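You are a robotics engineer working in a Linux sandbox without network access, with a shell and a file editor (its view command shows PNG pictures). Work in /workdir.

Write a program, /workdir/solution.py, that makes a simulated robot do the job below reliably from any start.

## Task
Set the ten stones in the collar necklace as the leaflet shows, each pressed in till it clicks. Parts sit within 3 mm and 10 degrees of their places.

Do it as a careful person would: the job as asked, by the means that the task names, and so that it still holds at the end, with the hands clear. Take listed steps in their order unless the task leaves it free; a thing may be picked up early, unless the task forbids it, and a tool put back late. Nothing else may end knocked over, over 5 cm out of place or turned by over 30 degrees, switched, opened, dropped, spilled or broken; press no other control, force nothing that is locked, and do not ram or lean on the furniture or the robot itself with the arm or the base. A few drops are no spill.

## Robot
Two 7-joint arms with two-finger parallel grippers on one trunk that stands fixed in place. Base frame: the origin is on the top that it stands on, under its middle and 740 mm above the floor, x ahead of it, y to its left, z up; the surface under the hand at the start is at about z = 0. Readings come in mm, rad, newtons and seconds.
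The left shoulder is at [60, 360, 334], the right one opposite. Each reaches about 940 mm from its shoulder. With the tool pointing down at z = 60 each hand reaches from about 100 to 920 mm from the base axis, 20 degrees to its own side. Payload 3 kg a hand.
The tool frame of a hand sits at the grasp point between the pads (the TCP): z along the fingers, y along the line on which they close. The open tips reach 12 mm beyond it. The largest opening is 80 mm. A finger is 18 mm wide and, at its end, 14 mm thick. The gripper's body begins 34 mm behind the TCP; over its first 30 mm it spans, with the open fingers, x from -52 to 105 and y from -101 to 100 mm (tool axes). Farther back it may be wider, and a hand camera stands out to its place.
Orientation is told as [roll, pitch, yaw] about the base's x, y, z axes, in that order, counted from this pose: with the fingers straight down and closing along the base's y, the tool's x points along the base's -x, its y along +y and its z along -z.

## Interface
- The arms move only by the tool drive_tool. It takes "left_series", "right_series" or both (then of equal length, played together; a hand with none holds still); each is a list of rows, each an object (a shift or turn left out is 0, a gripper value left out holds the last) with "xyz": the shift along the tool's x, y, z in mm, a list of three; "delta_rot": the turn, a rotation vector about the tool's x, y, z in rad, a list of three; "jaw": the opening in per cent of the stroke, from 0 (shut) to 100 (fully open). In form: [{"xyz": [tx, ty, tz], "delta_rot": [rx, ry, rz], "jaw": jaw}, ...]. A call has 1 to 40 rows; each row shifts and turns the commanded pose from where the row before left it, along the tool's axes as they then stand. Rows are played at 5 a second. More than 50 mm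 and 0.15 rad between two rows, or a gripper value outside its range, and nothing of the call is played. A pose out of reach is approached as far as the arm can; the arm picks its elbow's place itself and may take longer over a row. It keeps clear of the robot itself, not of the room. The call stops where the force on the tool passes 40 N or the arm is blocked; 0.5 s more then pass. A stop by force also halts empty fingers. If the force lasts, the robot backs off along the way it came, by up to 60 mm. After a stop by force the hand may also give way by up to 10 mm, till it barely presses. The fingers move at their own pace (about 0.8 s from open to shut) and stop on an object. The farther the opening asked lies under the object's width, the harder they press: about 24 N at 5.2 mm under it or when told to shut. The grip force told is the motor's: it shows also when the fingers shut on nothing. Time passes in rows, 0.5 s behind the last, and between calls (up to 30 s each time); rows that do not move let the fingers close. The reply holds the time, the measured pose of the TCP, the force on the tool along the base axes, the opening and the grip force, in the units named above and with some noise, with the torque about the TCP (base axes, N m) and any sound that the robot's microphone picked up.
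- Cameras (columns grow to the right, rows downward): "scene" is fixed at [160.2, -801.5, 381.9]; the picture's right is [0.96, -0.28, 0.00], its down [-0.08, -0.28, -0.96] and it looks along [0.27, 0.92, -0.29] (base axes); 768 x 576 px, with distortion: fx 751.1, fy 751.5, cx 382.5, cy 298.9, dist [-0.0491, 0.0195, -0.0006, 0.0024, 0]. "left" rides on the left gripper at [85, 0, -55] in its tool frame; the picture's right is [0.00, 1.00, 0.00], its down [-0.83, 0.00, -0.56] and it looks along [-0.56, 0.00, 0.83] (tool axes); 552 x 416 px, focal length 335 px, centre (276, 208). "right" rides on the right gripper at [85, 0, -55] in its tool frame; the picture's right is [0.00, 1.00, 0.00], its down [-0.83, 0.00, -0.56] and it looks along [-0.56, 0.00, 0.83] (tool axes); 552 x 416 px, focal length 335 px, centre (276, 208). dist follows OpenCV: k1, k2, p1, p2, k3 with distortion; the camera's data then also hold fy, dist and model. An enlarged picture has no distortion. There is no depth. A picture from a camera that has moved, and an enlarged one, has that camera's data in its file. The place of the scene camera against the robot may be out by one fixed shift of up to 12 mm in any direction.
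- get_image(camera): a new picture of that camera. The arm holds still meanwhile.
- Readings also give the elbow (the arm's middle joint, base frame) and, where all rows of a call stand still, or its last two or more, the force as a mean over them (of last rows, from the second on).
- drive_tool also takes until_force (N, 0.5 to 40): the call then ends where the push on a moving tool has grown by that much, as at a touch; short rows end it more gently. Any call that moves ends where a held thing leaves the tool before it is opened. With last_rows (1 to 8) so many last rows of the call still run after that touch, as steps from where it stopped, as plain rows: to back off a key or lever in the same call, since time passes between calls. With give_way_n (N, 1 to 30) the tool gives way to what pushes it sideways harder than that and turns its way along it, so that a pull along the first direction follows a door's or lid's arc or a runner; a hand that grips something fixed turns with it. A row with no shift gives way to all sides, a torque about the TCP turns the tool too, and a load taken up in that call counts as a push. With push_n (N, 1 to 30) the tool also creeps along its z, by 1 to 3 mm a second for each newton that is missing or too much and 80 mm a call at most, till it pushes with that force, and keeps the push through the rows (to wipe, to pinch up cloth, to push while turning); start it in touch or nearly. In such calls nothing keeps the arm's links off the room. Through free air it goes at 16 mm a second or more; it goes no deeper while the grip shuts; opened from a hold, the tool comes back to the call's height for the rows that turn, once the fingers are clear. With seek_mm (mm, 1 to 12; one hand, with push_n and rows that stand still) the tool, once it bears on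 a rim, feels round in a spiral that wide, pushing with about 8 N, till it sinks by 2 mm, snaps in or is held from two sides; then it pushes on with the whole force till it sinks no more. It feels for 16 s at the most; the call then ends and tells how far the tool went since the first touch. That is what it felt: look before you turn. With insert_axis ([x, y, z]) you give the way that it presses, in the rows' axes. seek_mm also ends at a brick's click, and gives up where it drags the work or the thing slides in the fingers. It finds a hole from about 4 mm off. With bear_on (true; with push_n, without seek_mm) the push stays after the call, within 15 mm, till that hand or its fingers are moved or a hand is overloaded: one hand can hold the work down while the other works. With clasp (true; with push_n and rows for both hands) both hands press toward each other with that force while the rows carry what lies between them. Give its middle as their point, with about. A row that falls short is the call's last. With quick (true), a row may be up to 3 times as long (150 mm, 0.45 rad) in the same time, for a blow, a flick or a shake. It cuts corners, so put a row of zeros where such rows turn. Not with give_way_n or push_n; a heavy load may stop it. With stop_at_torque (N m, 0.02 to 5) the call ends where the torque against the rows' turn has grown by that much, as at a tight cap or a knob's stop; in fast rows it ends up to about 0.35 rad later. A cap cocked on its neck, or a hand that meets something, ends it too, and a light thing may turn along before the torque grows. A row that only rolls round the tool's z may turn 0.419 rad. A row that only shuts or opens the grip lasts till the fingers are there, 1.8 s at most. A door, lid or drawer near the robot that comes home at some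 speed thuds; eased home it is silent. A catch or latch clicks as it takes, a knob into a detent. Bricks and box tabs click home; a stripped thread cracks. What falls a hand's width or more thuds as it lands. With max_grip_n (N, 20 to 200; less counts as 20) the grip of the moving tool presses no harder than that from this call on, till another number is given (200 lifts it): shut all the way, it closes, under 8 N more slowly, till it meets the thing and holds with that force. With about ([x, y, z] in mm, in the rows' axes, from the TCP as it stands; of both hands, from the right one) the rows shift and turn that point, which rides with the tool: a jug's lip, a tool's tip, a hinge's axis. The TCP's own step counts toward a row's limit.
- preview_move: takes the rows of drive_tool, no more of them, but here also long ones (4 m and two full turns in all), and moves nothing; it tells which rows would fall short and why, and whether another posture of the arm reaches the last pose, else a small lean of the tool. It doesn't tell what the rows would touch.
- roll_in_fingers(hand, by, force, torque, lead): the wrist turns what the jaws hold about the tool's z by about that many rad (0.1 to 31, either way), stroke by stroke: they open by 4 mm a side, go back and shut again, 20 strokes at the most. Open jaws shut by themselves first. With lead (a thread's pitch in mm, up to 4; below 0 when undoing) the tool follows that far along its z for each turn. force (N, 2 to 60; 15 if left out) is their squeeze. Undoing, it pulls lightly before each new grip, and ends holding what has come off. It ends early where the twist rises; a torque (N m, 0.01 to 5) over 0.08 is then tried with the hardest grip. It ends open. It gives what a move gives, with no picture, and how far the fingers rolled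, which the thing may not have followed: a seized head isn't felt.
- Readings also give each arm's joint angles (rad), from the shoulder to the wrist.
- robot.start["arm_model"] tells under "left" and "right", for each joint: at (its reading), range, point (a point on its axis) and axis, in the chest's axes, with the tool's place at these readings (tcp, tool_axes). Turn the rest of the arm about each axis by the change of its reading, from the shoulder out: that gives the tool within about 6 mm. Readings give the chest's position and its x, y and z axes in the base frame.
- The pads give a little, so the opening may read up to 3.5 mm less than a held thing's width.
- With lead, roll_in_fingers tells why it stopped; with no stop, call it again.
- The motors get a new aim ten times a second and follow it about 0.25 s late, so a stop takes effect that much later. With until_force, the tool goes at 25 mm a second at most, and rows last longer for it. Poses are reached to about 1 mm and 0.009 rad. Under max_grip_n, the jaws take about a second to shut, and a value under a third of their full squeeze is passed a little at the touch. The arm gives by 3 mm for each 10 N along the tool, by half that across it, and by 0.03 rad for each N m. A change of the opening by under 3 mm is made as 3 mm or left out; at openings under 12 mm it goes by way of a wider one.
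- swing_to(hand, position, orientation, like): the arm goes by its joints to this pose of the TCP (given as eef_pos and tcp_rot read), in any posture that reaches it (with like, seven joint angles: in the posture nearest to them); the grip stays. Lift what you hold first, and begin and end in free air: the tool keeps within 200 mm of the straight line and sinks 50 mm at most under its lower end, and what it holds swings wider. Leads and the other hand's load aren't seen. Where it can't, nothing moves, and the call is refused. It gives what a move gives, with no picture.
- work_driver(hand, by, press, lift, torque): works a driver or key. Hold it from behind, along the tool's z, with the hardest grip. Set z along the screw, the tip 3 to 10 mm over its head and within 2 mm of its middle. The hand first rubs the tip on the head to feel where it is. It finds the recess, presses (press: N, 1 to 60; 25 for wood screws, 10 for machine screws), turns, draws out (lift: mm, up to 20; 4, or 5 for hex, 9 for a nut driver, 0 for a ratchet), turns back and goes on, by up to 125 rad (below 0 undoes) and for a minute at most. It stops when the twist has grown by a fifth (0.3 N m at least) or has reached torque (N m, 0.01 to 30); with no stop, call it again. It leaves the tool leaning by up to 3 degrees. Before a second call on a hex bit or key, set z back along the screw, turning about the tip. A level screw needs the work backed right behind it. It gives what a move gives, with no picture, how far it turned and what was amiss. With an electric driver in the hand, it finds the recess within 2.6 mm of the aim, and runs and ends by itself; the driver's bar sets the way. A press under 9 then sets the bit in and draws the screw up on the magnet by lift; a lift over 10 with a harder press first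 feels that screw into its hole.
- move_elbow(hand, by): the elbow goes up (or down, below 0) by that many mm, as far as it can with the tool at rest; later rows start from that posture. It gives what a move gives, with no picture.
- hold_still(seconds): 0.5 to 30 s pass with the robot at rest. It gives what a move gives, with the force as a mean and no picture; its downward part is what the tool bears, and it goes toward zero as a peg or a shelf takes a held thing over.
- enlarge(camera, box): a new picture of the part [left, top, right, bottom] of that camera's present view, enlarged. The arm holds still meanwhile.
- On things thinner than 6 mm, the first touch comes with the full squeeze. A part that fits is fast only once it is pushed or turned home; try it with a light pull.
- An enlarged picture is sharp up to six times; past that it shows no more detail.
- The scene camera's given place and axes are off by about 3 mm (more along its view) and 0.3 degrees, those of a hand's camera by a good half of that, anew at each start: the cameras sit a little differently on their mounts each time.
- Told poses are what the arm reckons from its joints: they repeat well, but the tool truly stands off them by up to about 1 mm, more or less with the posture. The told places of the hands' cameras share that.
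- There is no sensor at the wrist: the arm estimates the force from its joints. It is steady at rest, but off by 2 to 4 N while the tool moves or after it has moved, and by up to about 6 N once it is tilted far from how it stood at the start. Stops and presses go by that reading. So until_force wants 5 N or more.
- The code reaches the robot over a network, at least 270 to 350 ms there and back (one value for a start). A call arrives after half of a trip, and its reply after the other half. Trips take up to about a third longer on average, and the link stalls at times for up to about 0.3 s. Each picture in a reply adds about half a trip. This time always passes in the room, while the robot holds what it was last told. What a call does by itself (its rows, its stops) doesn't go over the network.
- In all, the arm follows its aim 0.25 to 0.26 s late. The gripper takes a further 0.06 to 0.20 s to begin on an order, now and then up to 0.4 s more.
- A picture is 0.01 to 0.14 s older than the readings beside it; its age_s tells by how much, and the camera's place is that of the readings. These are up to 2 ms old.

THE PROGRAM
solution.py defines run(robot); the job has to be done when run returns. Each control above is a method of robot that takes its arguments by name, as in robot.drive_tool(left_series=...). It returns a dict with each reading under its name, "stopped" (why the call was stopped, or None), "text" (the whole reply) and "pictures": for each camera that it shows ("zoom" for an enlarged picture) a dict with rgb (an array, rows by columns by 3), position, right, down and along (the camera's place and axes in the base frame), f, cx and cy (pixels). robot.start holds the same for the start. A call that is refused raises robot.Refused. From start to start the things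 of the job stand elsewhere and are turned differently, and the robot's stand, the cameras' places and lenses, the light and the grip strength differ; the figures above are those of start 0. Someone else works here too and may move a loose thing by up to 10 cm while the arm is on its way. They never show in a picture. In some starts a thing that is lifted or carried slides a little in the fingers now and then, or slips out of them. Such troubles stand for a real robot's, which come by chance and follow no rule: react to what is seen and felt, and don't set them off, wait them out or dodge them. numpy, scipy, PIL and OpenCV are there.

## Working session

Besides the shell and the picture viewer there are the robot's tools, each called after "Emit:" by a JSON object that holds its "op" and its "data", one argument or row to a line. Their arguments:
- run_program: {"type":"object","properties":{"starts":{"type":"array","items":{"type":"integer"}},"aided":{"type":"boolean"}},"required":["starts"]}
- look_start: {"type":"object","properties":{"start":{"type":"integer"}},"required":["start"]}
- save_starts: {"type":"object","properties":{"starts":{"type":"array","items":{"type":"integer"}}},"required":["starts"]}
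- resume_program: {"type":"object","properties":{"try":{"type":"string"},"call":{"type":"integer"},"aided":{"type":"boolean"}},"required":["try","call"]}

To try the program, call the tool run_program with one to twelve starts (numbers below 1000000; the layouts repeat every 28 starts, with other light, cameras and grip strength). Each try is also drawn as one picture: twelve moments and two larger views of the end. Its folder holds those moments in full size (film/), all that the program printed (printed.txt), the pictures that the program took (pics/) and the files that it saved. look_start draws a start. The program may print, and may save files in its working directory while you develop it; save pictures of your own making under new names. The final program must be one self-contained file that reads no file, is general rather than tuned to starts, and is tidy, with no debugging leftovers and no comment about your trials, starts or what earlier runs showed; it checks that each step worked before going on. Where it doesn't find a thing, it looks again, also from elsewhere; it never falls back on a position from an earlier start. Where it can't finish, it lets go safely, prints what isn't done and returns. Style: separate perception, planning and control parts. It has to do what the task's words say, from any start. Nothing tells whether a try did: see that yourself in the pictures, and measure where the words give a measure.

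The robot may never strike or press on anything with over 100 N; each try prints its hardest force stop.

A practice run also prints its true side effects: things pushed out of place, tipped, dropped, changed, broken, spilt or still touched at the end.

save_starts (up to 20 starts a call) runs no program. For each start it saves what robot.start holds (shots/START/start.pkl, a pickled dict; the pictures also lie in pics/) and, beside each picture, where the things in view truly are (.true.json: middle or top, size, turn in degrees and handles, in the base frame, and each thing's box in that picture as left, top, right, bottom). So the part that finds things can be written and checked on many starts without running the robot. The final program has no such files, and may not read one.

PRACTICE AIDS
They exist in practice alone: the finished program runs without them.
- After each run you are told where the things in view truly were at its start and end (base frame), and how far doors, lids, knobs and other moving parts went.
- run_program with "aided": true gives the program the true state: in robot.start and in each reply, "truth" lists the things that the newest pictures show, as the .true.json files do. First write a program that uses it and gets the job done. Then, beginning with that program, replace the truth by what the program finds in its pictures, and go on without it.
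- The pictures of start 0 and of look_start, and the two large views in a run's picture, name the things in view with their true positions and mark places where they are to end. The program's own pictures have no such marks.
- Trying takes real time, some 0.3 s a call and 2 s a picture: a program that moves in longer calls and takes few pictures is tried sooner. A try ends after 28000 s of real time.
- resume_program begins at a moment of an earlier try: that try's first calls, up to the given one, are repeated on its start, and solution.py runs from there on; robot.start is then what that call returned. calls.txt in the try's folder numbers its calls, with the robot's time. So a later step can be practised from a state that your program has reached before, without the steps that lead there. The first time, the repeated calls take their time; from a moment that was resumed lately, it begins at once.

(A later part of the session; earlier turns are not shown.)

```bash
        seen = measure_lying(arm.close_up(stone.middle, 60), stone.colour, stone.middle, stone.pose[2, 3])
        if seen is None:
            raise Trouble(f"the {stone.colour} stone is no longer where it was")
        turn = wrapped(yaw_of(seen.pose) - yaw_of(stone.pose), 2 * np.pi / stone.cut.symmetry)
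        seen.pose = flat_frame(*seen.pose[:3, 3], yaw_of(stone.pose) + turn)
        if stone.cut is ROUND:
            turn = 0.0
        if distance(seen.middle, stone.middle) > 5 or abs(turn) > 0.12:
            self.bench.loose.append(seen)
            raise Trouble(f"the {stone.colour} stone has moved")
        station = grip.station + np.r_[seen.middle - stone.middle, 0, 0, turn]
        arm.follow([raised(station, 14), station], step=5, until_force=12)
        arm.set_jaws(0)
        in_tool = inverse(arm.pose) @ seen.pose
        note("gap", arm.gap, "width", round(grip.width, 1), "force", arm.reading[f"{arm.hand}_finger_force"])
        if arm.gap < 12:
            arm.set_jaws(grip.opening)
            raise Trouble(f"the fingers missed the {stone.colour} stone")
        return arm, in_tool

    def place(self, arm, bezel, in_tool):
        bench = self.bench
        settings = plan_settings(bench, arm.hand, arm.collar, bezel, in_tool, arm.gap + 1.5)
        if not settings:
            raise Trouble("no setting")
        station = settings[0][1]
        self.travel(arm, np.r_[bench.neck[:2] - [15, 0], TRAVEL_LEVEL - 10, station[3:]], step=25)
        expected = arm.pose @ in_tool
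        held = measure_held(arm.close_up(transform(expected, bezel.cut.middle), 44), bezel.colour, expected)
        if held is not None:
            in_tool = inverse(arm.pose) @ held
        station = plan_settings(bench, arm.hand, arm.collar, bezel, in_tool, arm.gap + 1.5)[0][1]
        arm.follow([at_level(station, arm.station[2]), raised(station, 13)], step=20)
        seat = transform(arm.collar, bezel.seat[:3, 3])
        expected = arm.pose @ in_tool
        held, share = fit_stone_edges(arm.close_up(transform(expected, bezel.cut.middle), 44), bezel.cut, expected, [1, 1, 1, 0.03, 0.03, 0.05])
        note("hover stone", (held - expected)[:3, 3].round(2), np.degrees(turn_between(expected, held)).round(1), round(share, 2))
        collar, share = refit_collar(arm.close_up(seat, 100), arm.collar, bench.empty, seat)
        shift = transform(collar, bezel.seat[:3, 3]) - seat
        note("hover collar", shift.round(2), round(share, 2), "station", station.round(2))
        station = station + np.r_[shift, 0, 0, 0]
        arm.settle(raised(station, 5.5))
        before = arm.lag
        arm.sounds = ""
        short = arm.push_to(station[2] - 0.5) - 0.5
        note("entry lag", before[:3].round(2), "short", round(short, 2), arm.lag[:2].round(2), arm.reading[f"{arm.hand}_ft_force"])
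        if short < 2.4:
            for depth in (5.5, 8, 10.5, 12.5):
                short = arm.push_to(station[2] - depth) - depth
                note("press", depth, round(short, 2), arm.lag[:2].round(2), arm.reading[f"{arm.hand}_ft_force"], arm.sounds)
                if "snap" in arm.sounds:
                    break
        width = arm.gap + 1.5
        arm.push_to(arm.pose[2, 3], step=4)
        arm.set_jaws(width + 5)
        arm.follow([raised(arm.station, 25)], step=10)
        arm.close_up(seat + [0, 0, 8], 50)
        bench.filled.append(bezel)
        if "snap" not in arm.sounds:
            note("NO SNAP")

    def set_stone(self, bezel):
        for _ in range(ATTEMPTS):
            try:
                if not any(stone.colour == bezel.colour for stone in self.bench.loose):
                    self.survey()
                stones = [stone for stone in self.bench.loose if stone.colour == bezel.colour]
                if not stones:
                    raise Trouble(f"no {bezel.colour} stone is to be seen")
                seat = transform(self.bench.collar, bezel.seat[:3, 3])
                arm, in_tool = self.pick(min(stones, key=lambda stone: distance(stone.middle, seat)), bezel)
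                self.place(arm, bezel, in_tool)
                return
            except Trouble as trouble:
                print(f"{bezel}: {trouble}")
                for arm in self.arms.values():
                    if arm.station[2] < 200:
                        arm.picture()
                        arm.follow([raised(arm.station, 50)], opening=40)
                        arm.picture()


def run(robot):
    setter = Setter(robot)
    setter.get_bearings()
    for bezel in BEZELS:
        note("-----", bezel)
        setter.set_stone(bezel)
    for arm in setter.arms.values():
        setter.park(arm)
E
cat > dev/rec.py <<'E'


# ---- development only
import pickle as _pk, time as _time, traceback as _tb
_LOG=[];_T=[0,0]
def note(*a):
    print(f"[{_T[0]:3d} {_T[1]:5.0f}]",*a)
class _Rec:
    def __init__(s,r): s._r=r;s.start=r.start;s.Refused=r.Refused;s._last=r.start
    def __getattr__(s,n):
        def f(**k):
            r=getattr(s._r,n)(**k)
            if n!='preview_move': _T[0]+=1
            if 't' in r: _T[1]=r['t'];s._last={a:b for a,b in r.items() if a!='pictures'}
            if r.get('stopped') or r.get('heard'): note('   >>',r.get('stopped') or '',r.get('heard',''))
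            if n=='preview_move' and 'short' in r['text']: note('   pv',r['text'][:170])
            for c,p in (r.get('pictures') or {}).items():
                _LOG.append(dict(n=_T[0],cam=k.get('camera'),pic={a:(b if a!='rgb' else cv2.imencode('.png',b)[1]) for a,b in p.items()},reading={a:b for a,b in s._last.items() if a not in('pictures','text')},truth=r.get('truth'),who=[f.name for f in _tb.extract_stack()][-5:-1]))
            return r
        return f
_CALLS=[]
def _wrap(name):
    fn=globals()[name]
    def g(*a,**k):
        out=fn(*a,**k)
        if isinstance(a[0],View): _CALLS.append(dict(fn=name,pic=len(_LOG)-1,pose=a[0].pose,gap=a[0].gap,args=[x if isinstance(x,(str,float,int,list,tuple,np.ndarray)) and not(isinstance(x,list) and x and isinstance(x[0],Bezel)) else None for x in a[1:]],out=out.pose if isinstance(out,Stone) else out))
        return out
    globals()[name]=g
for _n in ('measure_lying','measure_held','refit_collar','fit_stone_edges'):
    if _n in globals(): _wrap(_n)
_run=run
def run(robot):
    np.set_printoptions(suppress=True,linewidth=200)
    t0=_time.time();c0=_time.process_time()
    try: _run(_Rec(robot))
    except Exception: _tb.print_exc();print(_tb.format_exc())
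    finally:
        _pk.dump(dict(log=_LOG,calls=_CALLS),open('log.pkl','wb'))
        print('#'*3,'real',round(_time.time()-t0),'cpu',round(_time.process_time()-c0))
E
cat > dev/build.sh <<'E'
cd /workdir; cat src/[a-f]_*.py dev/rec.py > solution.py; python3 -c "import solution"
E
sh dev/build.sh; python3 - <<'E'
import sys,pickle,time;sys.path.insert(0,'/workdir')
from solution import *
L=pickle.load(open('/workdir/runs/005_start9/log.pkl','rb'))
t=time.time();print(find_collar(View(L[0][1],gap=80)),time.time()-t)
d=pickle.load(open('/workdir/shots/9/start.pkl','rb'))
t=time.time();lf=find_leaflet([View(d['pictures']['scene'])]);print(lf,time.time()-t)
L=pickle.load(open('/workdir/runs/006_start9/log.pkl','rb'))
t=time.time();c,m=calibrate([View(p,gap=80) for n,p,r in L if n in('v0.7','v0','v-0.8')],flat_frame(392,-43,0,0.02));print(c,m,time.time()-t)
b=Bench(c,lf);s=Stone('purple',flat_frame(331,128,0,1.3));b.loose=[s]
t=time.time();g=plan_grips(b,s,BEZELS[0]);print(len(g),g[:3],time.time()-t)
E
```

```text
[[  1.   0.   0. 394.]
 [  0.   1.   0. -42.]
 [  0.   0.   1.   0.]
 [  0.   0.   0.   1.]] 0.8203840255737305
[[ 9.96194698e-01  8.71557427e-02  0.00000000e+00  5.54000000e+02]
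 [-8.71557427e-02  9.96194698e-01 -0.00000000e+00 -7.60000000e+01]
 [-0.00000000e+00  0.00000000e+00  1.00000000e+00  0.00000000e+00]
 [ 0.00000000e+00  0.00000000e+00  0.00000000e+00  1.00000000e+00]] 0.7050769329071045Traceback (most recent call last):
  File "<stdin>", line 8, in <module>
  File "/workdir/solution.py", line 463, in calibrate
    raise Trouble("the collar's edges are not where they were expected")
solution.Trouble: the collar's edges are not where they were expected
```

```bash
cd /workdir && ls . src dev runs && wc -l src/* && cat dev/build.sh && cat src/a_shapes.py src/b_vision.py
```

```text
.:
dev
pics
runs
shots
solution.py
src
start0

dev:
P.json
a.png
b.png
build.sh
cal_collar.py
col.py
geo.py
lib0.py
lib1.py
m2.py
mont.py
rec.py
sheet.py
sheet0.png
sheet12.png
sheet18.png
sheet24.png
sheet6.png

runs:
002_start1
004_start9
005_start9
006_start9
007_start9
008_start9

src:
a_shapes.py
b_vision.py
c_stones.py
d_plan.py
e_arm.py
f_task.py
  207 src/a_shapes.py
  268 src/b_vision.py
  122 src/c_stones.py
  216 src/d_plan.py
  118 src/e_arm.py
  219 src/f_task.py
 1150 total
cd /workdir; cat src/[a-f]_*.py dev/rec.py > solution.py; python3 -c "import solution"
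"""Set the ten stones of the collar necklace as its leaflet shows.

The hand cameras find the collar, the leaflet's stand and the stones. Each stone is picked up,
measured in the fingers, lowered into its bezel and pressed till it clicks.

Lengths are in mm, angles in rad, forces in N. A "frame" is a 4x4 matrix. A "station" is a pose of
a hand written as [x, y, z, lean about x, lean about y, yaw], with a yaw that does not wrap.
"""
from dataclasses import dataclass

import cv2
import numpy as np
from scipy.optimize import least_squares
from scipy.spatial import ConvexHull
from scipy.spatial.transform import Rotation


class Trouble(Exception):
    """A step did not work."""


# ======================================================================================
# Geometry
# ======================================================================================

FINGERS_DOWN = np.diag([-1.0, 1.0, -1.0])


def frame(position=(0, 0, 0), turn=(0, 0, 0)):
    """A frame from a position and a rotation vector or matrix."""
    result = np.eye(4)
    result[:3, :3] = turn if np.ndim(turn) == 2 else Rotation.from_rotvec(turn).as_matrix()
    result[:3, 3] = position
    return result


def flat_frame(x, y, z, yaw):
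    return frame((x, y, z), (0, 0, yaw))


def inverse(pose):
    return frame(-pose[:3, :3].T @ pose[:3, 3], pose[:3, :3].T)


def transform(pose, points):
    return np.asarray(points, float) @ pose[:3, :3].T + pose[:3, 3]


def nudged(pose, change):
    """The frame shifted and turned about its own origin, along the axes that it is given in."""
    return frame(pose[:3, 3] + change[:3], Rotation.from_rotvec(change[3:]).as_matrix() @ pose[:3, :3])


def turn_between(first, second):
    return Rotation.from_matrix(first[:3, :3].T @ second[:3, :3]).as_rotvec()


def yaw_of(pose):
    return np.arctan2(pose[1, 0], pose[0, 0])


def tilt_of(pose):
    return np.arccos(np.clip(pose[2, 2], -1, 1))


def wrapped(angle, period=2 * np.pi):
    return (angle + period / 2) % period - period / 2


def distance(first, second):
    """How far apart two places are, seen from above."""
    return np.hypot(first[0] - second[0], first[1] - second[1])


def heading(angle):
    return np.stack([np.cos(angle), np.sin(angle)], -1)


def unit(vectors):
    return vectors / np.maximum(np.linalg.norm(vectors, axis=-1, keepdims=True), 1e-9)


def at_height(points, z):
    return np.column_stack([points, np.full(len(points), float(z))])


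def grown(polygon, margin):
    """A convex, anticlockwise polygon with each side moved outward."""
    sides = unit(np.roll(polygon, -1, 0) - polygon)
    after = np.column_stack([sides[:, 1], -sides[:, 0]])
    before = np.roll(after, 1, 0)
    return polygon + margin * (after + before) / (1 + (after * before).sum(1))[:, None]


def rectangle(x0, x1, y0, y1):
    return np.array([[x0, y0], [x1, y0], [x1, y1], [x0, y1]], float)


def station_frame(station):
    turn = Rotation.from_rotvec([station[3], station[4], 0]) * Rotation.from_rotvec([0, 0, station[5]])
    return frame(station[:3], turn.as_matrix() @ FINGERS_DOWN)


def frame_station(pose, near_yaw):
    """The station of a hand's frame, with the yaw that is nearest to the given one."""
    upright = pose[:3, :3] @ FINGERS_DOWN
    lean = unit(np.cross([0, 0, 1], upright[:, 2])) * tilt_of(upright)
    yaw = yaw_of(Rotation.from_rotvec(-lean).as_matrix() @ upright)
    return np.r_[pose[:3, 3], lean[:2], near_yaw + wrapped(yaw - near_yaw)]


def raised(station, by):
    return station + [0, 0, by, 0, 0, 0]


def at_level(station, z):
    return raised(station, z - station[2])


# ======================================================================================
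# The parts, and where the leaflet puts them
# ======================================================================================

STONE_SEAM, STONE_GIRDLE, STONE_SHOULDER, STONE_TOP = 6.7, 11.4, 14.0, 16.0


class Cut:
    """A stone's shape: a gold foot, a coloured girdle and a crown. Its origin is under the foot."""

    def __init__(self, outline, symmetry, middle=0.0):
        self.outline = np.array(outline, float)
        self.symmetry = symmetry
        self.middle = np.array([middle, 0, STONE_TOP / 2])
        centre = self.middle[:2]
        between = (self.outline + np.roll(self.outline, 1, 0)) / 2
        self.coloured = np.vstack([
            at_height(self.outline, STONE_SEAM),
            at_height(self.outline, STONE_GIRDLE),
            at_height(centre + (between - centre) * 0.85, STONE_SHOULDER),
            at_height(centre + (self.outline - centre) * 0.5, STONE_TOP)])
        self.corners = np.vstack([at_height(self.outline, 0), self.coloured[len(self.outline):]])


_DOZEN = heading(np.arange(12) * np.pi / 6)
ROUND = Cut(8.5 * _DOZEN, 12)
OVAL = Cut(_DOZEN * [14, 10.5], 2)
SQUARE = Cut([[9, -6], [9, 6], [6, 9], [-6, 9], [-9, 6], [-9, -6], [-6, -9], [6, -9]], 4)
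PEAR = Cut(np.vstack([[[18.5, -1.2], [18.5, 1.2]], 9.5 * _DOZEN[2:11]]), 1, middle=2.5)
CUTS = {"purple": PEAR, "red": OVAL, "green": SQUARE, "pink": ROUND, "yellow": ROUND, "blue": ROUND}

# The collar's frame lies on the bench under the middle of the neck; x points to the neck's opening.
PAD_TOP, BEZEL_FLOOR, PLATE_TOP, BEZEL_RIM = 20.0, 23.0, 22.6, 27.0
PAD = rectangle(-159, 89, -118, 118)
PAD_BRACKETS = [rectangle(48, 80, 118, 146), rectangle(48, 80, -146, -118)]
NECK_CLAMPS = [rectangle(27, 41, 54, 94), rectangle(27, 41, -94, -54), rectangle(56, 78, -42, 42)]
NECK_RADIUS, PLATE_RADIUS = 66.0, 101.0
PLATE_LOBE = np.array([[-70, -55], [-70, 55], [-104, 43], [-125, 25], [-131, 0], [-125, -25], [-104, -43]])
BEZEL_WALL, BEZEL_MOUTH, BEZEL_OUTSIDE, CHAMFER_DEPTH = 0.6, 1.55, 2.9, 1.35
LEAFLET_WIDTH, LEAFLET_HEIGHT, LEAFLET_SLOPE = 420.0, 265.0, np.radians(63)


@dataclass(frozen=True)
class Bezel:
    colour: str
    x: float
    y: float

    @property
    def cut(self):
        return CUTS[self.colour]

    @property
    def seat(self):
        """The frame of a stone that is set here, in the collar's frame."""
        return frame((self.x, self.y, BEZEL_FLOOR))

    def __str__(self):
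        side = "left" if self.y > 0 else "right" if self.y < 0 else "middle"
        return f"{side} {self.colour} stone"


# In the order of the leaflet's steps.
BEZELS = [Bezel("purple", -138.0, 0.0), Bezel("red", -88.0, 0.0)] + [
    Bezel(colour, x, side * y)
    for colour, x, y in [("pink", -117.6, 36.0), ("green", -79.75, 37.2),
                         ("yellow", -24.8, 85.95), ("blue", -56.6, 67.45)]
    for side in (1, -1)]

# The hand, in its tool frame.
FINGER_TIP, FINGER_WIDTH, FINGER_THICKNESS, FULL_OPENING = 12.0, 18.0, 14.0, 80.0
CAMERA_IN_TOOL = frame((85, 0, -55), unit(np.array([[0, 1, 0], [-0.827, 0, -0.562], [-0.562, 0, 0.827]])).T)


@dataclass(eq=False)
class Stone:
    """A loose stone, as last seen."""
    colour: str
    pose: np.ndarray

    @property
    def cut(self):
        return CUTS[self.colour]

    @property
    def middle(self):
        return transform(self.pose, self.cut.middle)


# ======================================================================================
# Perception: pictures and edge fitting
# ======================================================================================

class View:
    """A picture with its camera. The mount corrects the told place of a hand's camera."""

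    def __init__(self, picture, mount=np.eye(4), gap=None):
        rgb = np.ascontiguousarray(picture["rgb"])
        self.f, self.centre = picture["f"], np.array([picture["cx"], picture["cy"]])
        if "dist" in picture:
            lens = np.array([[self.f, 0, self.centre[0]], [0, self.f, self.centre[1]], [0, 0, 1]])
            rgb = cv2.undistort(rgb, lens, np.asarray(picture["dist"], float))
        self.size = np.array(rgb.shape[1::-1])
        self.log = np.log(cv2.GaussianBlur(rgb.astype(np.float32), (0, 0), 0.7) + 8)
        axes = np.column_stack([picture[name] for name in ("right", "down", "along")])
        self.pose = frame(picture["position"], Rotation.from_matrix(axes).as_matrix()) @ mount
        self.gap = gap

    def pixels(self, in_camera):
        return self.centre + self.f * in_camera[..., :2] / np.maximum(in_camera[..., 2:], 1.0)

    def project(self, points):
        return self.pixels(transform(inverse(self.pose), points))

    def on_level(self, pixel, z):
        """Where the ray through a pixel meets the level z."""
        ray = self.pose[:3, :3] @ np.r_[(pixel - self.centre) / self.f, 1]
        return self.pose[:3, 3] + ray * (z - self.pose[2, 3]) / min(ray[2], -1e-3)

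    def scale_at(self, point):
        """Pixels per mm."""
        return self.f / np.linalg.norm(point - self.pose[:3, 3])

    def shows(self, in_camera, border=3):
        """Which points lie in the picture and are not hidden by the camera's own fingers."""
        pixels = self.pixels(in_camera)
        inside = ((pixels > border) & (pixels < self.size - border)).all(-1) & (in_camera[..., 2] > 1)
        if self.gap is None:
            return inside
        eye = CAMERA_IN_TOOL[:3, 3]
        rays = in_camera @ CAMERA_IN_TOOL[:3, :3].T
        front = eye + rays * (FINGER_WIDTH / 2 - eye[0]) / np.minimum(rays[..., :1], -1e-3)
        sideways, along = np.abs(front[..., 1]) - self.gap / 2, front[..., 2]
        flare = np.maximum(-along - 3, 0)
        hidden = (along < FINGER_TIP + 2) & (sideways > -2 - 0.3 * flare) & (sideways < 18 + 1.5 * flare)
        return inside & ~(hidden & (np.linalg.norm(in_camera, axis=-1) > np.linalg.norm(front - eye, axis=-1)))

    def sample(self, pixels):
        where = (pixels - 0.5).astype(np.float32)
        return cv2.remap(self.log, where[..., 0], where[..., 1], cv2.INTER_LINEAR, borderMode=cv2.BORDER_REPLICATE)


def edge_samples(starts, ends, spacing):
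    """Points along line pieces, clear of the corners, and the line's direction at each."""
    points, directions = [np.zeros((0, 3))], [np.zeros((0, 3))]
    for start, end in zip(starts, ends):
        count = max(int(np.linalg.norm(end - start) / spacing), 1)
        points.append(start + np.outer((np.arange(count) + 1) / (count + 1), end - start))
        directions.append(np.tile(unit(end - start), (count, 1)))
    return np.vstack(points), np.vstack(directions)


def match_edges(view, to_camera, points, directions, window):
    """Look across each model edge, by up to window mm, for the strongest step in the picture.

    Gives the model points that found one, the pixels found, the normals there (scaled to turn
    pixels into mm) and how many points were in sight.
    """
    in_camera = transform(to_camera, points)
    scale = view.f / np.median(in_camera[:, 2])
    reach = max(window * scale, 1.5) + 1
    seen = view.shows(in_camera, reach + 3)
    if not seen.any():
        return points[:0], np.zeros((0, 2)), np.zeros((0, 2)), 0
    points, pixels = points[seen], view.pixels(in_camera[seen])
    along = unit(view.pixels(transform(to_camera, points + 0.1 * directions[seen])) - pixels)
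    across = along[:, ::-1] * [1, -1]
    offsets = np.arange(-np.ceil(reach), np.ceil(reach) + 0.1, 0.5)
    line = pixels[:, None] + offsets[:, None] * across[:, None]
    profile = np.mean([view.sample(line + shift * along[:, None]) for shift in (-2, -1, 0, 1, 2)], 0)
    profile = np.exp(profile / 2)
    steps = np.linalg.norm(profile[:, 4:] - profile[:, :-4], axis=-1)
    best = steps.argmax(1)
    found = (best > 0) & (best < steps.shape[1] - 1) & (steps.max(1) > 0.25)
    rows, best = np.nonzero(found)[0], best[found]
    before, peak, after = (steps[rows, best + k] for k in (-1, 0, 1))
    offset = offsets[best + 2] + 0.25 * (before - after) / (before - 2 * peak + after - 1e-9)
    return points[rows], pixels[rows] + offset[:, None] * across[rows], across[rows] / scale, len(points)


def fit_edges(views, placement, edges, spread, windows):
    """Fit a model to the edges in some views.

    placement(change, view) takes the model to that view's camera, edges(eye, window) lists the
    model's edges that show from there, and spread is how far each entry of change may be from 0.
    Gives the change and the share of the edge points that lie on an edge of the pictures.
    """
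    spread = np.asarray(spread, float)
    change = np.zeros(len(spread))
    for window in windows:
        matches = []
        for view in views:
            to_camera = placement(change, view)
            matches.append(match_edges(view, to_camera, *edges(inverse(to_camera)[:3, 3], window), window))

        def misses(trial):
            return np.concatenate([
                ((view.pixels(transform(placement(trial, view), points)) - pixels) * normals).sum(1)
                for view, (points, pixels, normals, _) in zip(views, matches)])

        noise = max(window / 4, 0.1)
        for _ in range(4):
            miss = misses(change)
            slopes = np.column_stack([(misses(change + step) - miss) / 1e-3 for step in np.diag(spread * 1e-3)])
            weights = 0.25 / (noise ** 2 + miss ** 2)
            normal = slopes.T @ (slopes * weights[:, None]) + np.eye(len(spread))
            change = change - spread * np.linalg.solve(normal, slopes.T @ (weights * miss) + change / spread)
    in_sight = sum(match[3] for match in matches)
    return change, (np.abs(misses(change)) < 2 * noise).sum() / max(in_sight, 20)


# ======================================================================================
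# Perception: the collar and the leaflet
# ======================================================================================

MAP_STEP = 2.0
MAP_X, MAP_Y = np.arange(0, 800, MAP_STEP), np.arange(-600, 600, MAP_STEP)


def from_above(view, z):
    """The view laid on the level z (rows along x, columns along y), and which cells it shows."""
    cells = np.stack(np.broadcast_arrays(MAP_X[:, None], MAP_Y, z), -1)
    in_camera = transform(inverse(view.pose), cells)
    return view.sample(view.pixels(in_camera)), view.shows(in_camera)


def best_placement(respond, yaws):
    """The place and yaw where respond(yaw), a map of scores, is highest; and that score."""
    best = None
    for yaw in yaws:
        _, score, _, (column, row) = cv2.minMaxLoc(respond(yaw))
        if best is None or score > best[1]:
            best = flat_frame(MAP_X[row], MAP_Y[column], 0, yaw), score
    return best


def stencil(yaw, radius):
    """Coordinates of a square of map cells, in a frame at its middle that is turned by yaw."""
    steps = np.arange(-radius, radius + 1, MAP_STEP)
    x, y = np.meshgrid(steps, steps, indexing="ij")
    return x * np.cos(yaw) + y * np.sin(yaw), y * np.cos(yaw) - x * np.sin(yaw)


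def on_plate(x, y):
    """Whether points of the collar's frame lie over its gold plate."""
    radius = np.hypot(x, y)
    lobe = (radius < 132) & (x < 0) & (np.abs(y) < 52 + 0.45 * (x + 86))
    covered = (radius > NECK_RADIUS) & (((radius < PLATE_RADIUS) & (x < -8)) | (lobe & (radius > 90)))
    for bezel in BEZELS:
        covered = covered | (np.hypot(x - bezel.x, y - bezel.y) < 12)
    return covered


def on_pad(x, y, margin=0.0):
    (x0, y0), (x1, y1) = PAD[0] - margin, PAD[2] + margin
    return (x > x0) & (x < x1) & (y > y0) & (y < y1)


def find_collar(view):
    """The collar's rough frame, from its bright shape on the dark pad; None if it is not in view."""
    colours, shown = from_above(view, PLATE_TOP)
    warmth = np.where(shown, colours[..., 0] - 0.5 * colours[..., 2], 0).astype(np.float32)
    warmth[~shown] = np.median(warmth[shown])

    def respond(yaw):
        x, y = stencil(yaw, 200)
        gold = on_plate(x, y)
        dark = on_pad(x, y) & ~gold
        return cv2.filter2D(warmth, -1, (gold / gold.sum() - dark / dark.sum()).astype(np.float32))

    pose, _ = best_placement(respond, np.radians(np.arange(-180, 180, 6)))
    pose, contrast = best_placement(respond, yaw_of(pose) + np.radians(np.arange(-5, 6)))
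    return pose if contrast > 0.5 else None


def find_leaflet(views):
    """The frame of the middle of the leaflet's bottom edge, x pointing behind it; or None."""
    rises, counts = 0.0, 0.0
    for view in views:
        colours, shown = from_above(view, 0.0)
        near, far = colours[:-4], colours[4:]
        paper = far[..., 0] - far[..., 2] < 0.45
        rise = np.clip(far[..., 2] - near[..., 2], -0.3, 0.9) * paper * (near[..., 0] - near[..., 2] > 0.35)
        shown = shown[:-4] & shown[4:]
        rises = rises + np.pad(rise * shown, ((2, 2), (0, 0)))
        counts = counts + np.pad(shown, ((2, 2), (0, 0)))
    rises = (rises / np.maximum(counts, 1)).astype(np.float32)

    def respond(yaw):
        x, y = stencil(yaw, LEAFLET_WIDTH / 2)
        edge = np.maximum(1 - np.abs(x) / 4, 0) * (np.abs(y) < LEAFLET_WIDTH / 2)
        return cv2.filter2D(rises, -1, (edge / edge.sum()).astype(np.float32))

    pose, score = best_placement(respond, np.radians(np.arange(-40, 40.5, 1)))
    return pose if score > 0.35 else None


class CollarEdges:
    """The edges of the pad, the plate and the given (empty) bezels, in the collar's frame."""

    def __init__(self, bezels):
        def ring(polygon, z, spacing):
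            corners = at_height(polygon, z)
            return edge_samples(corners, np.roll(corners, -1, 0), spacing)

        def arc(radius, degrees, sense):
            out = heading(np.radians(degrees))
            return at_height(radius * out, PLATE_TOP), at_height(sense * out[:, ::-1] * [-1, 1], 0)

        # Each part shows while the eye lies outside of it by so much for each mm of height.
        self.outline = [(*ring(PAD, PAD_TOP, 8), -np.inf, 0.0),
                        (*arc(NECK_RADIUS, np.arange(100, 261, 2), -1), -np.inf, 0.3),
                        (*arc(PLATE_RADIUS, np.r_[111:147:1.5, 214:250:1.5], 1), -np.inf, 0.3)]
        self.detail = self.outline[1:]
        for bezel in bezels:
            for margin, z, least, most in [(BEZEL_OUTSIDE, BEZEL_RIM, 0.2, np.inf),
                                           (BEZEL_MOUTH, BEZEL_RIM, -np.inf, 0.5),
                                           (BEZEL_WALL, BEZEL_RIM - CHAMFER_DEPTH, -np.inf, 0.4),
                                           (BEZEL_WALL, BEZEL_FLOOR, -np.inf, -0.3)]:
                polygon = grown(bezel.cut.outline, margin) + [bezel.x, bezel.y]
                self.detail.append((*ring(polygon, z, 1.6), least, most))

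    def __call__(self, eye, window):
        shown = []
        for points, directions, least, most in self.outline if window > 0.8 else self.detail:
            to_eye = eye - points
            outside = (to_eye[:, 0] * directions[:, 1] - to_eye[:, 1] * directions[:, 0]) / to_eye[:, 2]
            shown.append(np.hstack([points, directions])[(outside > least) & (outside < most)])
        return np.hsplit(np.vstack(shown), 2)


def calibrate(views, rough):
    """The collar's frame and the camera's mount, from views of one hand turned different ways."""
    def parts(change):
        return nudged(rough, np.r_[change[:2], 0, 0, 0, change[2]]), frame(change[3:6], change[6:])

    def placement(change, view):
        collar, mount = parts(change)
        return inverse(view.pose @ mount) @ collar

    change, share = fit_edges(views, placement, CollarEdges(BEZELS), [8, 8, 0.05] + [2.5] * 3 + [0.005] * 3,
                              (9, 6, 3, 1.5, 1.0, 0.6, 0.5, 0.4))
    if share < 0.45:
        raise Trouble("the collar's edges are not where they were expected")
    return parts(change)


def refit_collar(view, collar, bezels, about):
    """The collar's frame as one close view shows it, given a frame that is nearly right."""
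    def moved(change):
        return nudged(frame(about), change) @ frame(-about) @ collar

    change, share = fit_edges([view], lambda change, view: inverse(view.pose) @ moved(change),
                              CollarEdges(bezels), [0.4] * 3 + [0.002] * 3, (0.8, 0.6, 0.5))
    return moved(change), share
```

```bash
cd /workdir && cat src/c_stones.py src/d_plan.py
```

```text
# ======================================================================================
# Perception: the stones
# ======================================================================================

SUPPORT_DIRECTIONS = heading(np.arange(48) * np.pi / 24)


def colour_mask(view, colour):
    """Which pixels have a stone's colour, judged by the ratios of red and blue to green."""
    red, blue = view.log[..., 0] - view.log[..., 1], view.log[..., 2] - view.log[..., 1]
    mask = {"green": lambda: (red < -0.22) & (blue < 0.1),
            "blue": lambda: (blue > 0.27) & (red < 0.12),
            "purple": lambda: (blue > 0.2) & (red > 0.15) & (blue > 0.65 * red),
            "pink": lambda: (red + blue > 0.36) & (red > 0.2) & (red < 1.15) & (blue > -0.08) & (blue < 0.8 * red),
            "red": lambda: (red > 0.5) & (red + blue > 0.45) & (blue < 0.3 * red),
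            "yellow": lambda: (blue < -0.95) & (red < 0.45)}[colour]()
    return cv2.morphologyEx(mask.astype(np.uint8), cv2.MORPH_OPEN, np.ones((3, 3), np.uint8))


def colour_patches(view, colour, z):
    """Stone-sized patches of a colour: their places on the level z, and their outlines."""
    mask = colour_mask(view, colour)
    redness = view.log[..., 0] - view.log[..., 1]
    patches = []
    for contour in cv2.findContours(mask, cv2.RETR_EXTERNAL, cv2.CHAIN_APPROX_NONE)[0]:
        hull = cv2.convexHull(contour)
        pixel, radius = cv2.minEnclosingCircle(hull)
        place = view.on_level(np.add(pixel, 0.5), z)
        scale = view.scale_at(place)
        if not (5 < (radius + 0.5) / scale < 21 and cv2.contourArea(hull) / scale ** 2 > 50):
            continue
        inside = cv2.drawContours(np.zeros_like(mask), [hull], 0, 1, -1) > 0
        if colour not in ("red", "pink") or (np.percentile(redness[inside], 75) > 1.0) == (colour == "red"):
            patches.append((place, hull[:, 0] + 0.5))
    return patches


def fit_outline(view, cut, outline, guess, spread):
    """Fit the coloured part of a stone to a patch's outline. Gives its frame and the miss in mm."""
    measured = (outline @ SUPPORT_DIRECTIONS.T).max(0) + 0.5
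    scale = view.scale_at(guess[:3, 3])
    to_camera = inverse(view.pose)
    spread = np.asarray(spread, float)

    def misses(change):
        pixels = view.pixels(transform(to_camera @ nudged(guess, change * spread), cut.coloured))
        return ((pixels @ SUPPORT_DIRECTIONS.T).max(0) - measured) / scale

    def residuals(change):
        miss = misses(change) / 0.3
        return np.r_[miss / (1 + miss ** 2) ** 0.25, change]

    change = least_squares(residuals, np.zeros(6), method="lm", max_nfev=200).x
    return nudged(guess, change * spread), np.abs(misses(change)).mean()


def spun(pose, cut, count):
    """A stone's frame turned about its middle to so many different-looking yaws."""
    return [pose @ frame(cut.middle, (0, 0, yaw)) @ frame(-cut.middle)
            for yaw in np.arange(count) * 2 * np.pi / cut.symmetry / count]


class StoneEdges:
    """The outline of a stone as seen from an eye, with the seam and the girdle's upper edge."""

    def __init__(self, cut):
        self.hull = ConvexHull(cut.corners)
        self.cut = cut

    def __call__(self, eye, window):
        hull, outline = self.hull, self.cut.outline
        facing = hull.equations @ np.r_[eye, 1] > 0
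        pairs = np.array([np.delete(hull.simplices[face], k) for face in np.nonzero(facing)[0]
                          for k in range(3) if not facing[hull.neighbors[face, k]]])
        starts, ends = [hull.points[pairs[:, 0]]], [hull.points[pairs[:, 1]]]
        following = np.roll(outline, -1, 0)
        sides, to_eye = unit(following - outline), unit(eye[:2] - outline)
        front = to_eye[:, 0] * sides[:, 1] - to_eye[:, 1] * sides[:, 0] > 0.3
        for z in (STONE_SEAM, STONE_GIRDLE):
            starts.append(at_height(outline[front], z))
            ends.append(at_height(following[front], z))
        return edge_samples(np.vstack(starts), np.vstack(ends), 0.8)


def fit_stone_edges(view, cut, pose, spread):
    """Refine a stone's frame on its edges. Gives the frame and the share of edges that were found."""
    change, share = fit_edges([view], lambda change, view: inverse(view.pose) @ nudged(pose, change),
                              StoneEdges(cut), spread, (0.9, 0.6, 0.4, 0.3))
    return nudged(pose, change), share


def nearest_patch(view, colour, place, within):
    patches = [patch for patch in colour_patches(view, colour, place[2]) if distance(patch[0], place) < within]
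    return min(patches, key=lambda patch: distance(patch[0], place), default=None)


def measure_lying(view, colour, place, level):
    """The stone of that colour that lies near a place on the given level; or None."""
    cut = CUTS[colour]
    patch = nearest_patch(view, colour, np.r_[place[:2], level + STONE_GIRDLE], 22)
    if patch is None:
        return None
    centre, outline = patch
    upright = frame(np.r_[centre[:2] - cut.middle[:2], level])
    pose, miss = min((fit_outline(view, cut, outline, guess, [10, 10, 0.5, 0.005, 0.005, 2])
                      for guess in spun(upright, cut, max(8 // cut.symmetry, 2))), key=lambda fit: fit[1])
    note("lying", colour, pose[:3, 3].round(1), np.degrees(yaw_of(pose)).round(1), round(miss, 2))
    return Stone(colour, flat_frame(*pose[:2, 3], level, yaw_of(pose))) if miss < 0.8 else None


def measure_held(view, colour, expected):
    """The frame of the stone between the fingers; or None if it does not show clearly."""
    cut = CUTS[colour]
    patch = nearest_patch(view, colour, transform(expected, [0, 0, STONE_GIRDLE]), 20)
    if patch is None:
        return None
    rough, miss = fit_outline(view, cut, patch[1], expected, [3, 3, 1.0, 0.1, 0.1, 0.3])
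    pose, share = fit_stone_edges(view, cut, rough, [1.5, 1.5, 1.5, 0.05, 0.05, 0.1])
    note("held", colour, "rough", (rough - expected)[:3, 3].round(2), np.degrees(turn_between(expected, rough)).round(1), round(miss, 2), "fine", (pose - expected)[:3, 3].round(2), np.degrees(turn_between(expected, pose)).round(1), round(share, 2))
    return pose if share > 0.3 else None


# ======================================================================================
# Planning
# ======================================================================================

SIDES = {"left": 1, "right": -1}
SHOULDERS = {"left": (60.0, 360.0), "right": (60.0, -360.0)}
WRIST_RANGE = (-3.55, 1.98)
TRAVEL_LEVEL, HIGH_LEVEL = 72.0, 330.0
GRIP_HEIGHT = 6.5 + FINGER_TIP
APPROACH_HEIGHT = 26.0


def box_points(x0, x1, y0, y1, z0, z1):
    axes = [np.linspace(low, high, int(abs(high - low) / 15) + 2) for low, high in ((x0, x1), (y0, y1), (z0, z1))]
    return np.stack(np.meshgrid(*axes), -1).reshape(-1, 3)


HAND_BODY = np.vstack([box_points(-52, 35, -101, 101, -34, -110), box_points(35, 105, -25, 25, -34, -75),
                       box_points(-62, 62, -62, 62, -110, -260), box_points(-9, 9, -35, 35, -34, 12)])


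def finger_points(opening):
    half = box_points(-FINGER_WIDTH / 2, FINGER_WIDTH / 2, opening / 2, opening / 2 + FINGER_THICKNESS,
                      FINGER_TIP - 10, FINGER_TIP)
    corners = np.unique(half, axis=0)
    between = (corners[:, None] + corners[None]).reshape(-1, 3) / 2
    half = np.unique(between, axis=0)
    return np.vstack([half, half * [1, -1, 1]])


def prism_gap(points, polygon, top):
    """About how far points stay off an upright, convex prism."""
    sides = unit(np.roll(polygon, -1, 0) - polygon)
    offsets = points[:, None, :2] - polygon
    outside = (offsets[..., 0] * sides[:, 1] - offsets[..., 1] * sides[:, 0]).max(1)
    return np.maximum(outside, points[:, 2] - top).min()


class Bench:
    """What is known of the bench, and how far a hand stays off it."""

    def __init__(self, collar, leaflet):
        self.collar, self.leaflet = collar, leaflet
        self.loose, self.filled = [], []

    @property
    def neck(self):
        """The free, level place on the pad in the middle of the neck."""
        return transform(self.collar, [0, 0, PAD_TOP])

    @property
    def empty(self):
        return [bezel for bezel in BEZELS if bezel not in self.filled]

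    def level_at(self, place):
        x, y, _ = transform(inverse(self.collar), np.r_[place[:2], 0])
        return PLATE_TOP if on_plate(x, y) else PAD_TOP if on_pad(x, y) else 0.0

    def may_hold_stone(self, place):
        """Whether a place is on this job's part of the bench, and neither a set stone nor a picture."""
        behind, sideways, _ = transform(inverse(self.leaflet), place)
        if behind > 0 and abs(sideways) < LEAFLET_WIDTH / 2 + behind:
            return False
        x, y, _ = transform(inverse(self.collar), place)
        return (behind < 120 and abs(y) < 560
                and all(distance((x, y), (bezel.x, bezel.y)) > 12 for bezel in self.filled))

    def leaflet_gap(self, points, width=LEAFLET_WIDTH):
        behind, sideways, up = transform(inverse(self.leaflet), points).T
        off_face = up * np.cos(LEAFLET_SLOPE) - behind * np.sin(LEAFLET_SLOPE)
        return np.max([off_face, up - LEAFLET_HEIGHT, np.abs(sideways) - width / 2 - 15], 0).min()

    def fixture_gap(self, points):
        points = transform(inverse(self.collar), points)
        prisms = [(PAD, PAD_TOP)] + [(bracket, 9.0) for bracket in PAD_BRACKETS]
        prisms += [(clamp, 36.0) for clamp in NECK_CLAMPS]
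        prisms += [(bezel.cut.outline + [bezel.x, bezel.y], BEZEL_FLOOR + STONE_TOP) for bezel in self.filled]
        return min(prism_gap(points, *prism) for prism in prisms)

    def stone_gap(self, points, but=None):
        return min((prism_gap(points, grown(stone.cut.outline, 0) @ stone.pose[:2, :2].T + stone.pose[:2, 3],
                              stone.pose[2, 3] + STONE_TOP)
                    for stone in self.loose if stone is not but), default=np.inf)

    def body_gap(self, station):
        points = transform(station_frame(station), HAND_BODY)
        body = points[HAND_BODY[:, 2] < -33]
        return min(self.leaflet_gap(points), self.fixture_gap(body), body[:, 2].min() - STONE_TOP)

    def back_row_gap(self, station):
        """How far the hand stays in front of the row that the leaflet and the stock stand in."""
        return self.leaflet_gap(transform(station_frame(station), HAND_BODY), width=np.inf)

    def finger_gap(self, station, opening, but=None):
        points = transform(station_frame(station), finger_points(opening))
        return min(self.fixture_gap(points), self.stone_gap(points, but), self.leaflet_gap(points))

    def is_clear(self, path):
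        """Whether the hand's body stays off the bench's things along a list of stations."""
        return all(self.body_gap(station) > 2 for start, end in zip(path, path[1:])
                   for station in steps_between(start, end, 25, 0.15))


def steps_between(start, end, longest_shift, largest_turn):
    count = int(np.ceil(max(np.linalg.norm((end - start)[:3]) / longest_shift,
                            np.linalg.norm((end - start)[3:]) / largest_turn, 1)))
    return [start + (end - start) * (k + 1) / count for k in range(count)]


def wrist_angle(hand, station):
    """About where the last joint stands at a station."""
    x, y = station[:2] - SHOULDERS[hand]
    return SIDES[hand] * (station[5] - np.arctan2(y, x))


def wound(hand, pose):
    """The station of a frame with the winding that suits the wrist, or None if none does."""
    station = frame_station(pose, 0.0)
    angle = wrist_angle(hand, station)
    middle = np.mean(WRIST_RANGE)
    station[5] += SIDES[hand] * (middle + wrapped(angle - middle) - angle)
    return station if WRIST_RANGE[0] < wrist_angle(hand, station) < WRIST_RANGE[1] else None


def routes(start, end, hub):
    """Ways from one station to another: up, across and down; straight, or turning over the hub."""
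    for least in (TRAVEL_LEVEL, 170.0):
        leave, arrive = at_level(start, max(start[2], least)), at_level(end, max(end[2], least))
        yield [start, leave, arrive, end]
        yield [start, leave, np.r_[hub[:2], leave[2:]], np.r_[hub[:2], arrive[2:]], arrive, end]


@dataclass
class Grip:
    """A way to take a stone: which hand, where, and how wide the fingers open."""
    hand: str
    station: np.ndarray
    width: float
    opening: float
    cost: float


def grip_across(cut, angle):
    """For fingers that close across the direction angle of a stone's own frame: the point between
    their contacts, the stone's width there, and how far the contacts are from facing each other."""
    along, across = cut.outline @ heading(angle), cut.outline @ heading(angle + np.pi / 2)
    first, second = along[across > across.max() - 0.3], along[across < across.min() + 0.3]
    skew = max(first.min() - second.max(), second.min() - first.max(), 0)
    middle = heading(angle) * (first.mean() + second.mean()) / 2
    return middle + heading(angle + np.pi / 2) * (across.max() + across.min()) / 2, np.ptp(across), skew


def plan_settings(bench, hand, collar, bezel, in_tool, width):
    """Stations that put a held stone into its seat, with their costs, best first."""
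    options = []
    for k in range(bezel.cut.symmetry):
        seat = collar @ bezel.seat @ flat_frame(0, 0, 0, 2 * np.pi * k / bezel.cut.symmetry)
        station = wound(hand, seat @ inverse(in_tool))
        if station is None:
            continue
        room = bench.finger_gap(station, width + 5)
        if room > 0.8 and bench.body_gap(station) > 5:
            cost = 0.5 * abs(station[5] + 0.4 * SIDES[hand]) + 0.4 * max(5 - room, 0)
            options.append((cost, station))
    return sorted(options, key=lambda option: option[0])


def plan_grips(bench, stone, bezel):
    """Ways to take an upright stone that clear its surroundings, best first."""
    grips, known_settings = [], {}
    away_from_leaflet = -bench.leaflet[:2, 1]
    for angle in np.radians(np.arange(0, 360, 7.5)):
        middle, width, skew = grip_across(stone.cut, angle)
        position = transform(stone.pose, np.r_[middle, GRIP_HEIGHT])
        for lean in (0.0, 0.17):
            pose = station_frame(np.r_[position + [0, 0, 4 * lean], lean * away_from_leaflet,
                                       yaw_of(stone.pose) + angle])
            for hand in SIDES:
                station = wound(hand, pose)
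                if station is None or abs(wrapped(station[5] - yaw_of(bench.leaflet))) * lean > 0.1:
                    continue
                body_room = bench.body_gap(station)
                if body_room < 3:
                    continue
                opening = next((width + extra for extra in (14, 10, 6)
                                if bench.finger_gap(station, width + extra, stone) > 1 + extra / 5), None)
                if opening is None:
                    continue
                key = hand, round(wrapped(angle, 2 * np.pi / stone.cut.symmetry), 3), lean
                if key not in known_settings:
                    known_settings[key] = plan_settings(bench, hand, bench.collar, bezel,
                                                        inverse(pose) @ stone.pose, width)
                settings = known_settings[key]
                cost = (settings[0][0] if settings else 6.0) + 0.5 * skew + 0.15 * (width - 17) + 12 * lean
                cost += 0.2 * (14 - opening + width) + 0.2 * max(15 - min(body_room, bench.back_row_gap(station)), 0)
                cost += 0.4 * abs(wrist_angle(hand, station) + 0.2) + max(-SIDES[hand] * position[1], 0) / 120
                cost += crowding(hand, station)
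                grips.append(Grip(hand, station, width, opening, cost))
    return sorted(grips, key=lambda grip: grip.cost)


def crowding(hand, station):
    """A cost for poses that bring the hand close to the robot's own column or shoulders."""
    outline = transform(station_frame(station), HAND_BODY)[:, :2]
    cost = max(260 - distance(station, SHOULDERS[hand]), 0) / 25
    for place, radius in [((0, 0), 75), (SHOULDERS["left"], 115), (SHOULDERS["right"], 115)]:
        cost += max(radius - np.linalg.norm(outline - place, axis=1).min(), 0) / 8
    return cost


def viewing_station(hand, target, yaw, reach):
    """The station with the fingers down at which the camera looks at a target from so far."""
    pose = station_frame([0, 0, 0, 0, 0, yaw])
    return np.r_[target - transform(pose @ CAMERA_IN_TOOL, [0, 0, reach]), 0, 0, yaw]
```

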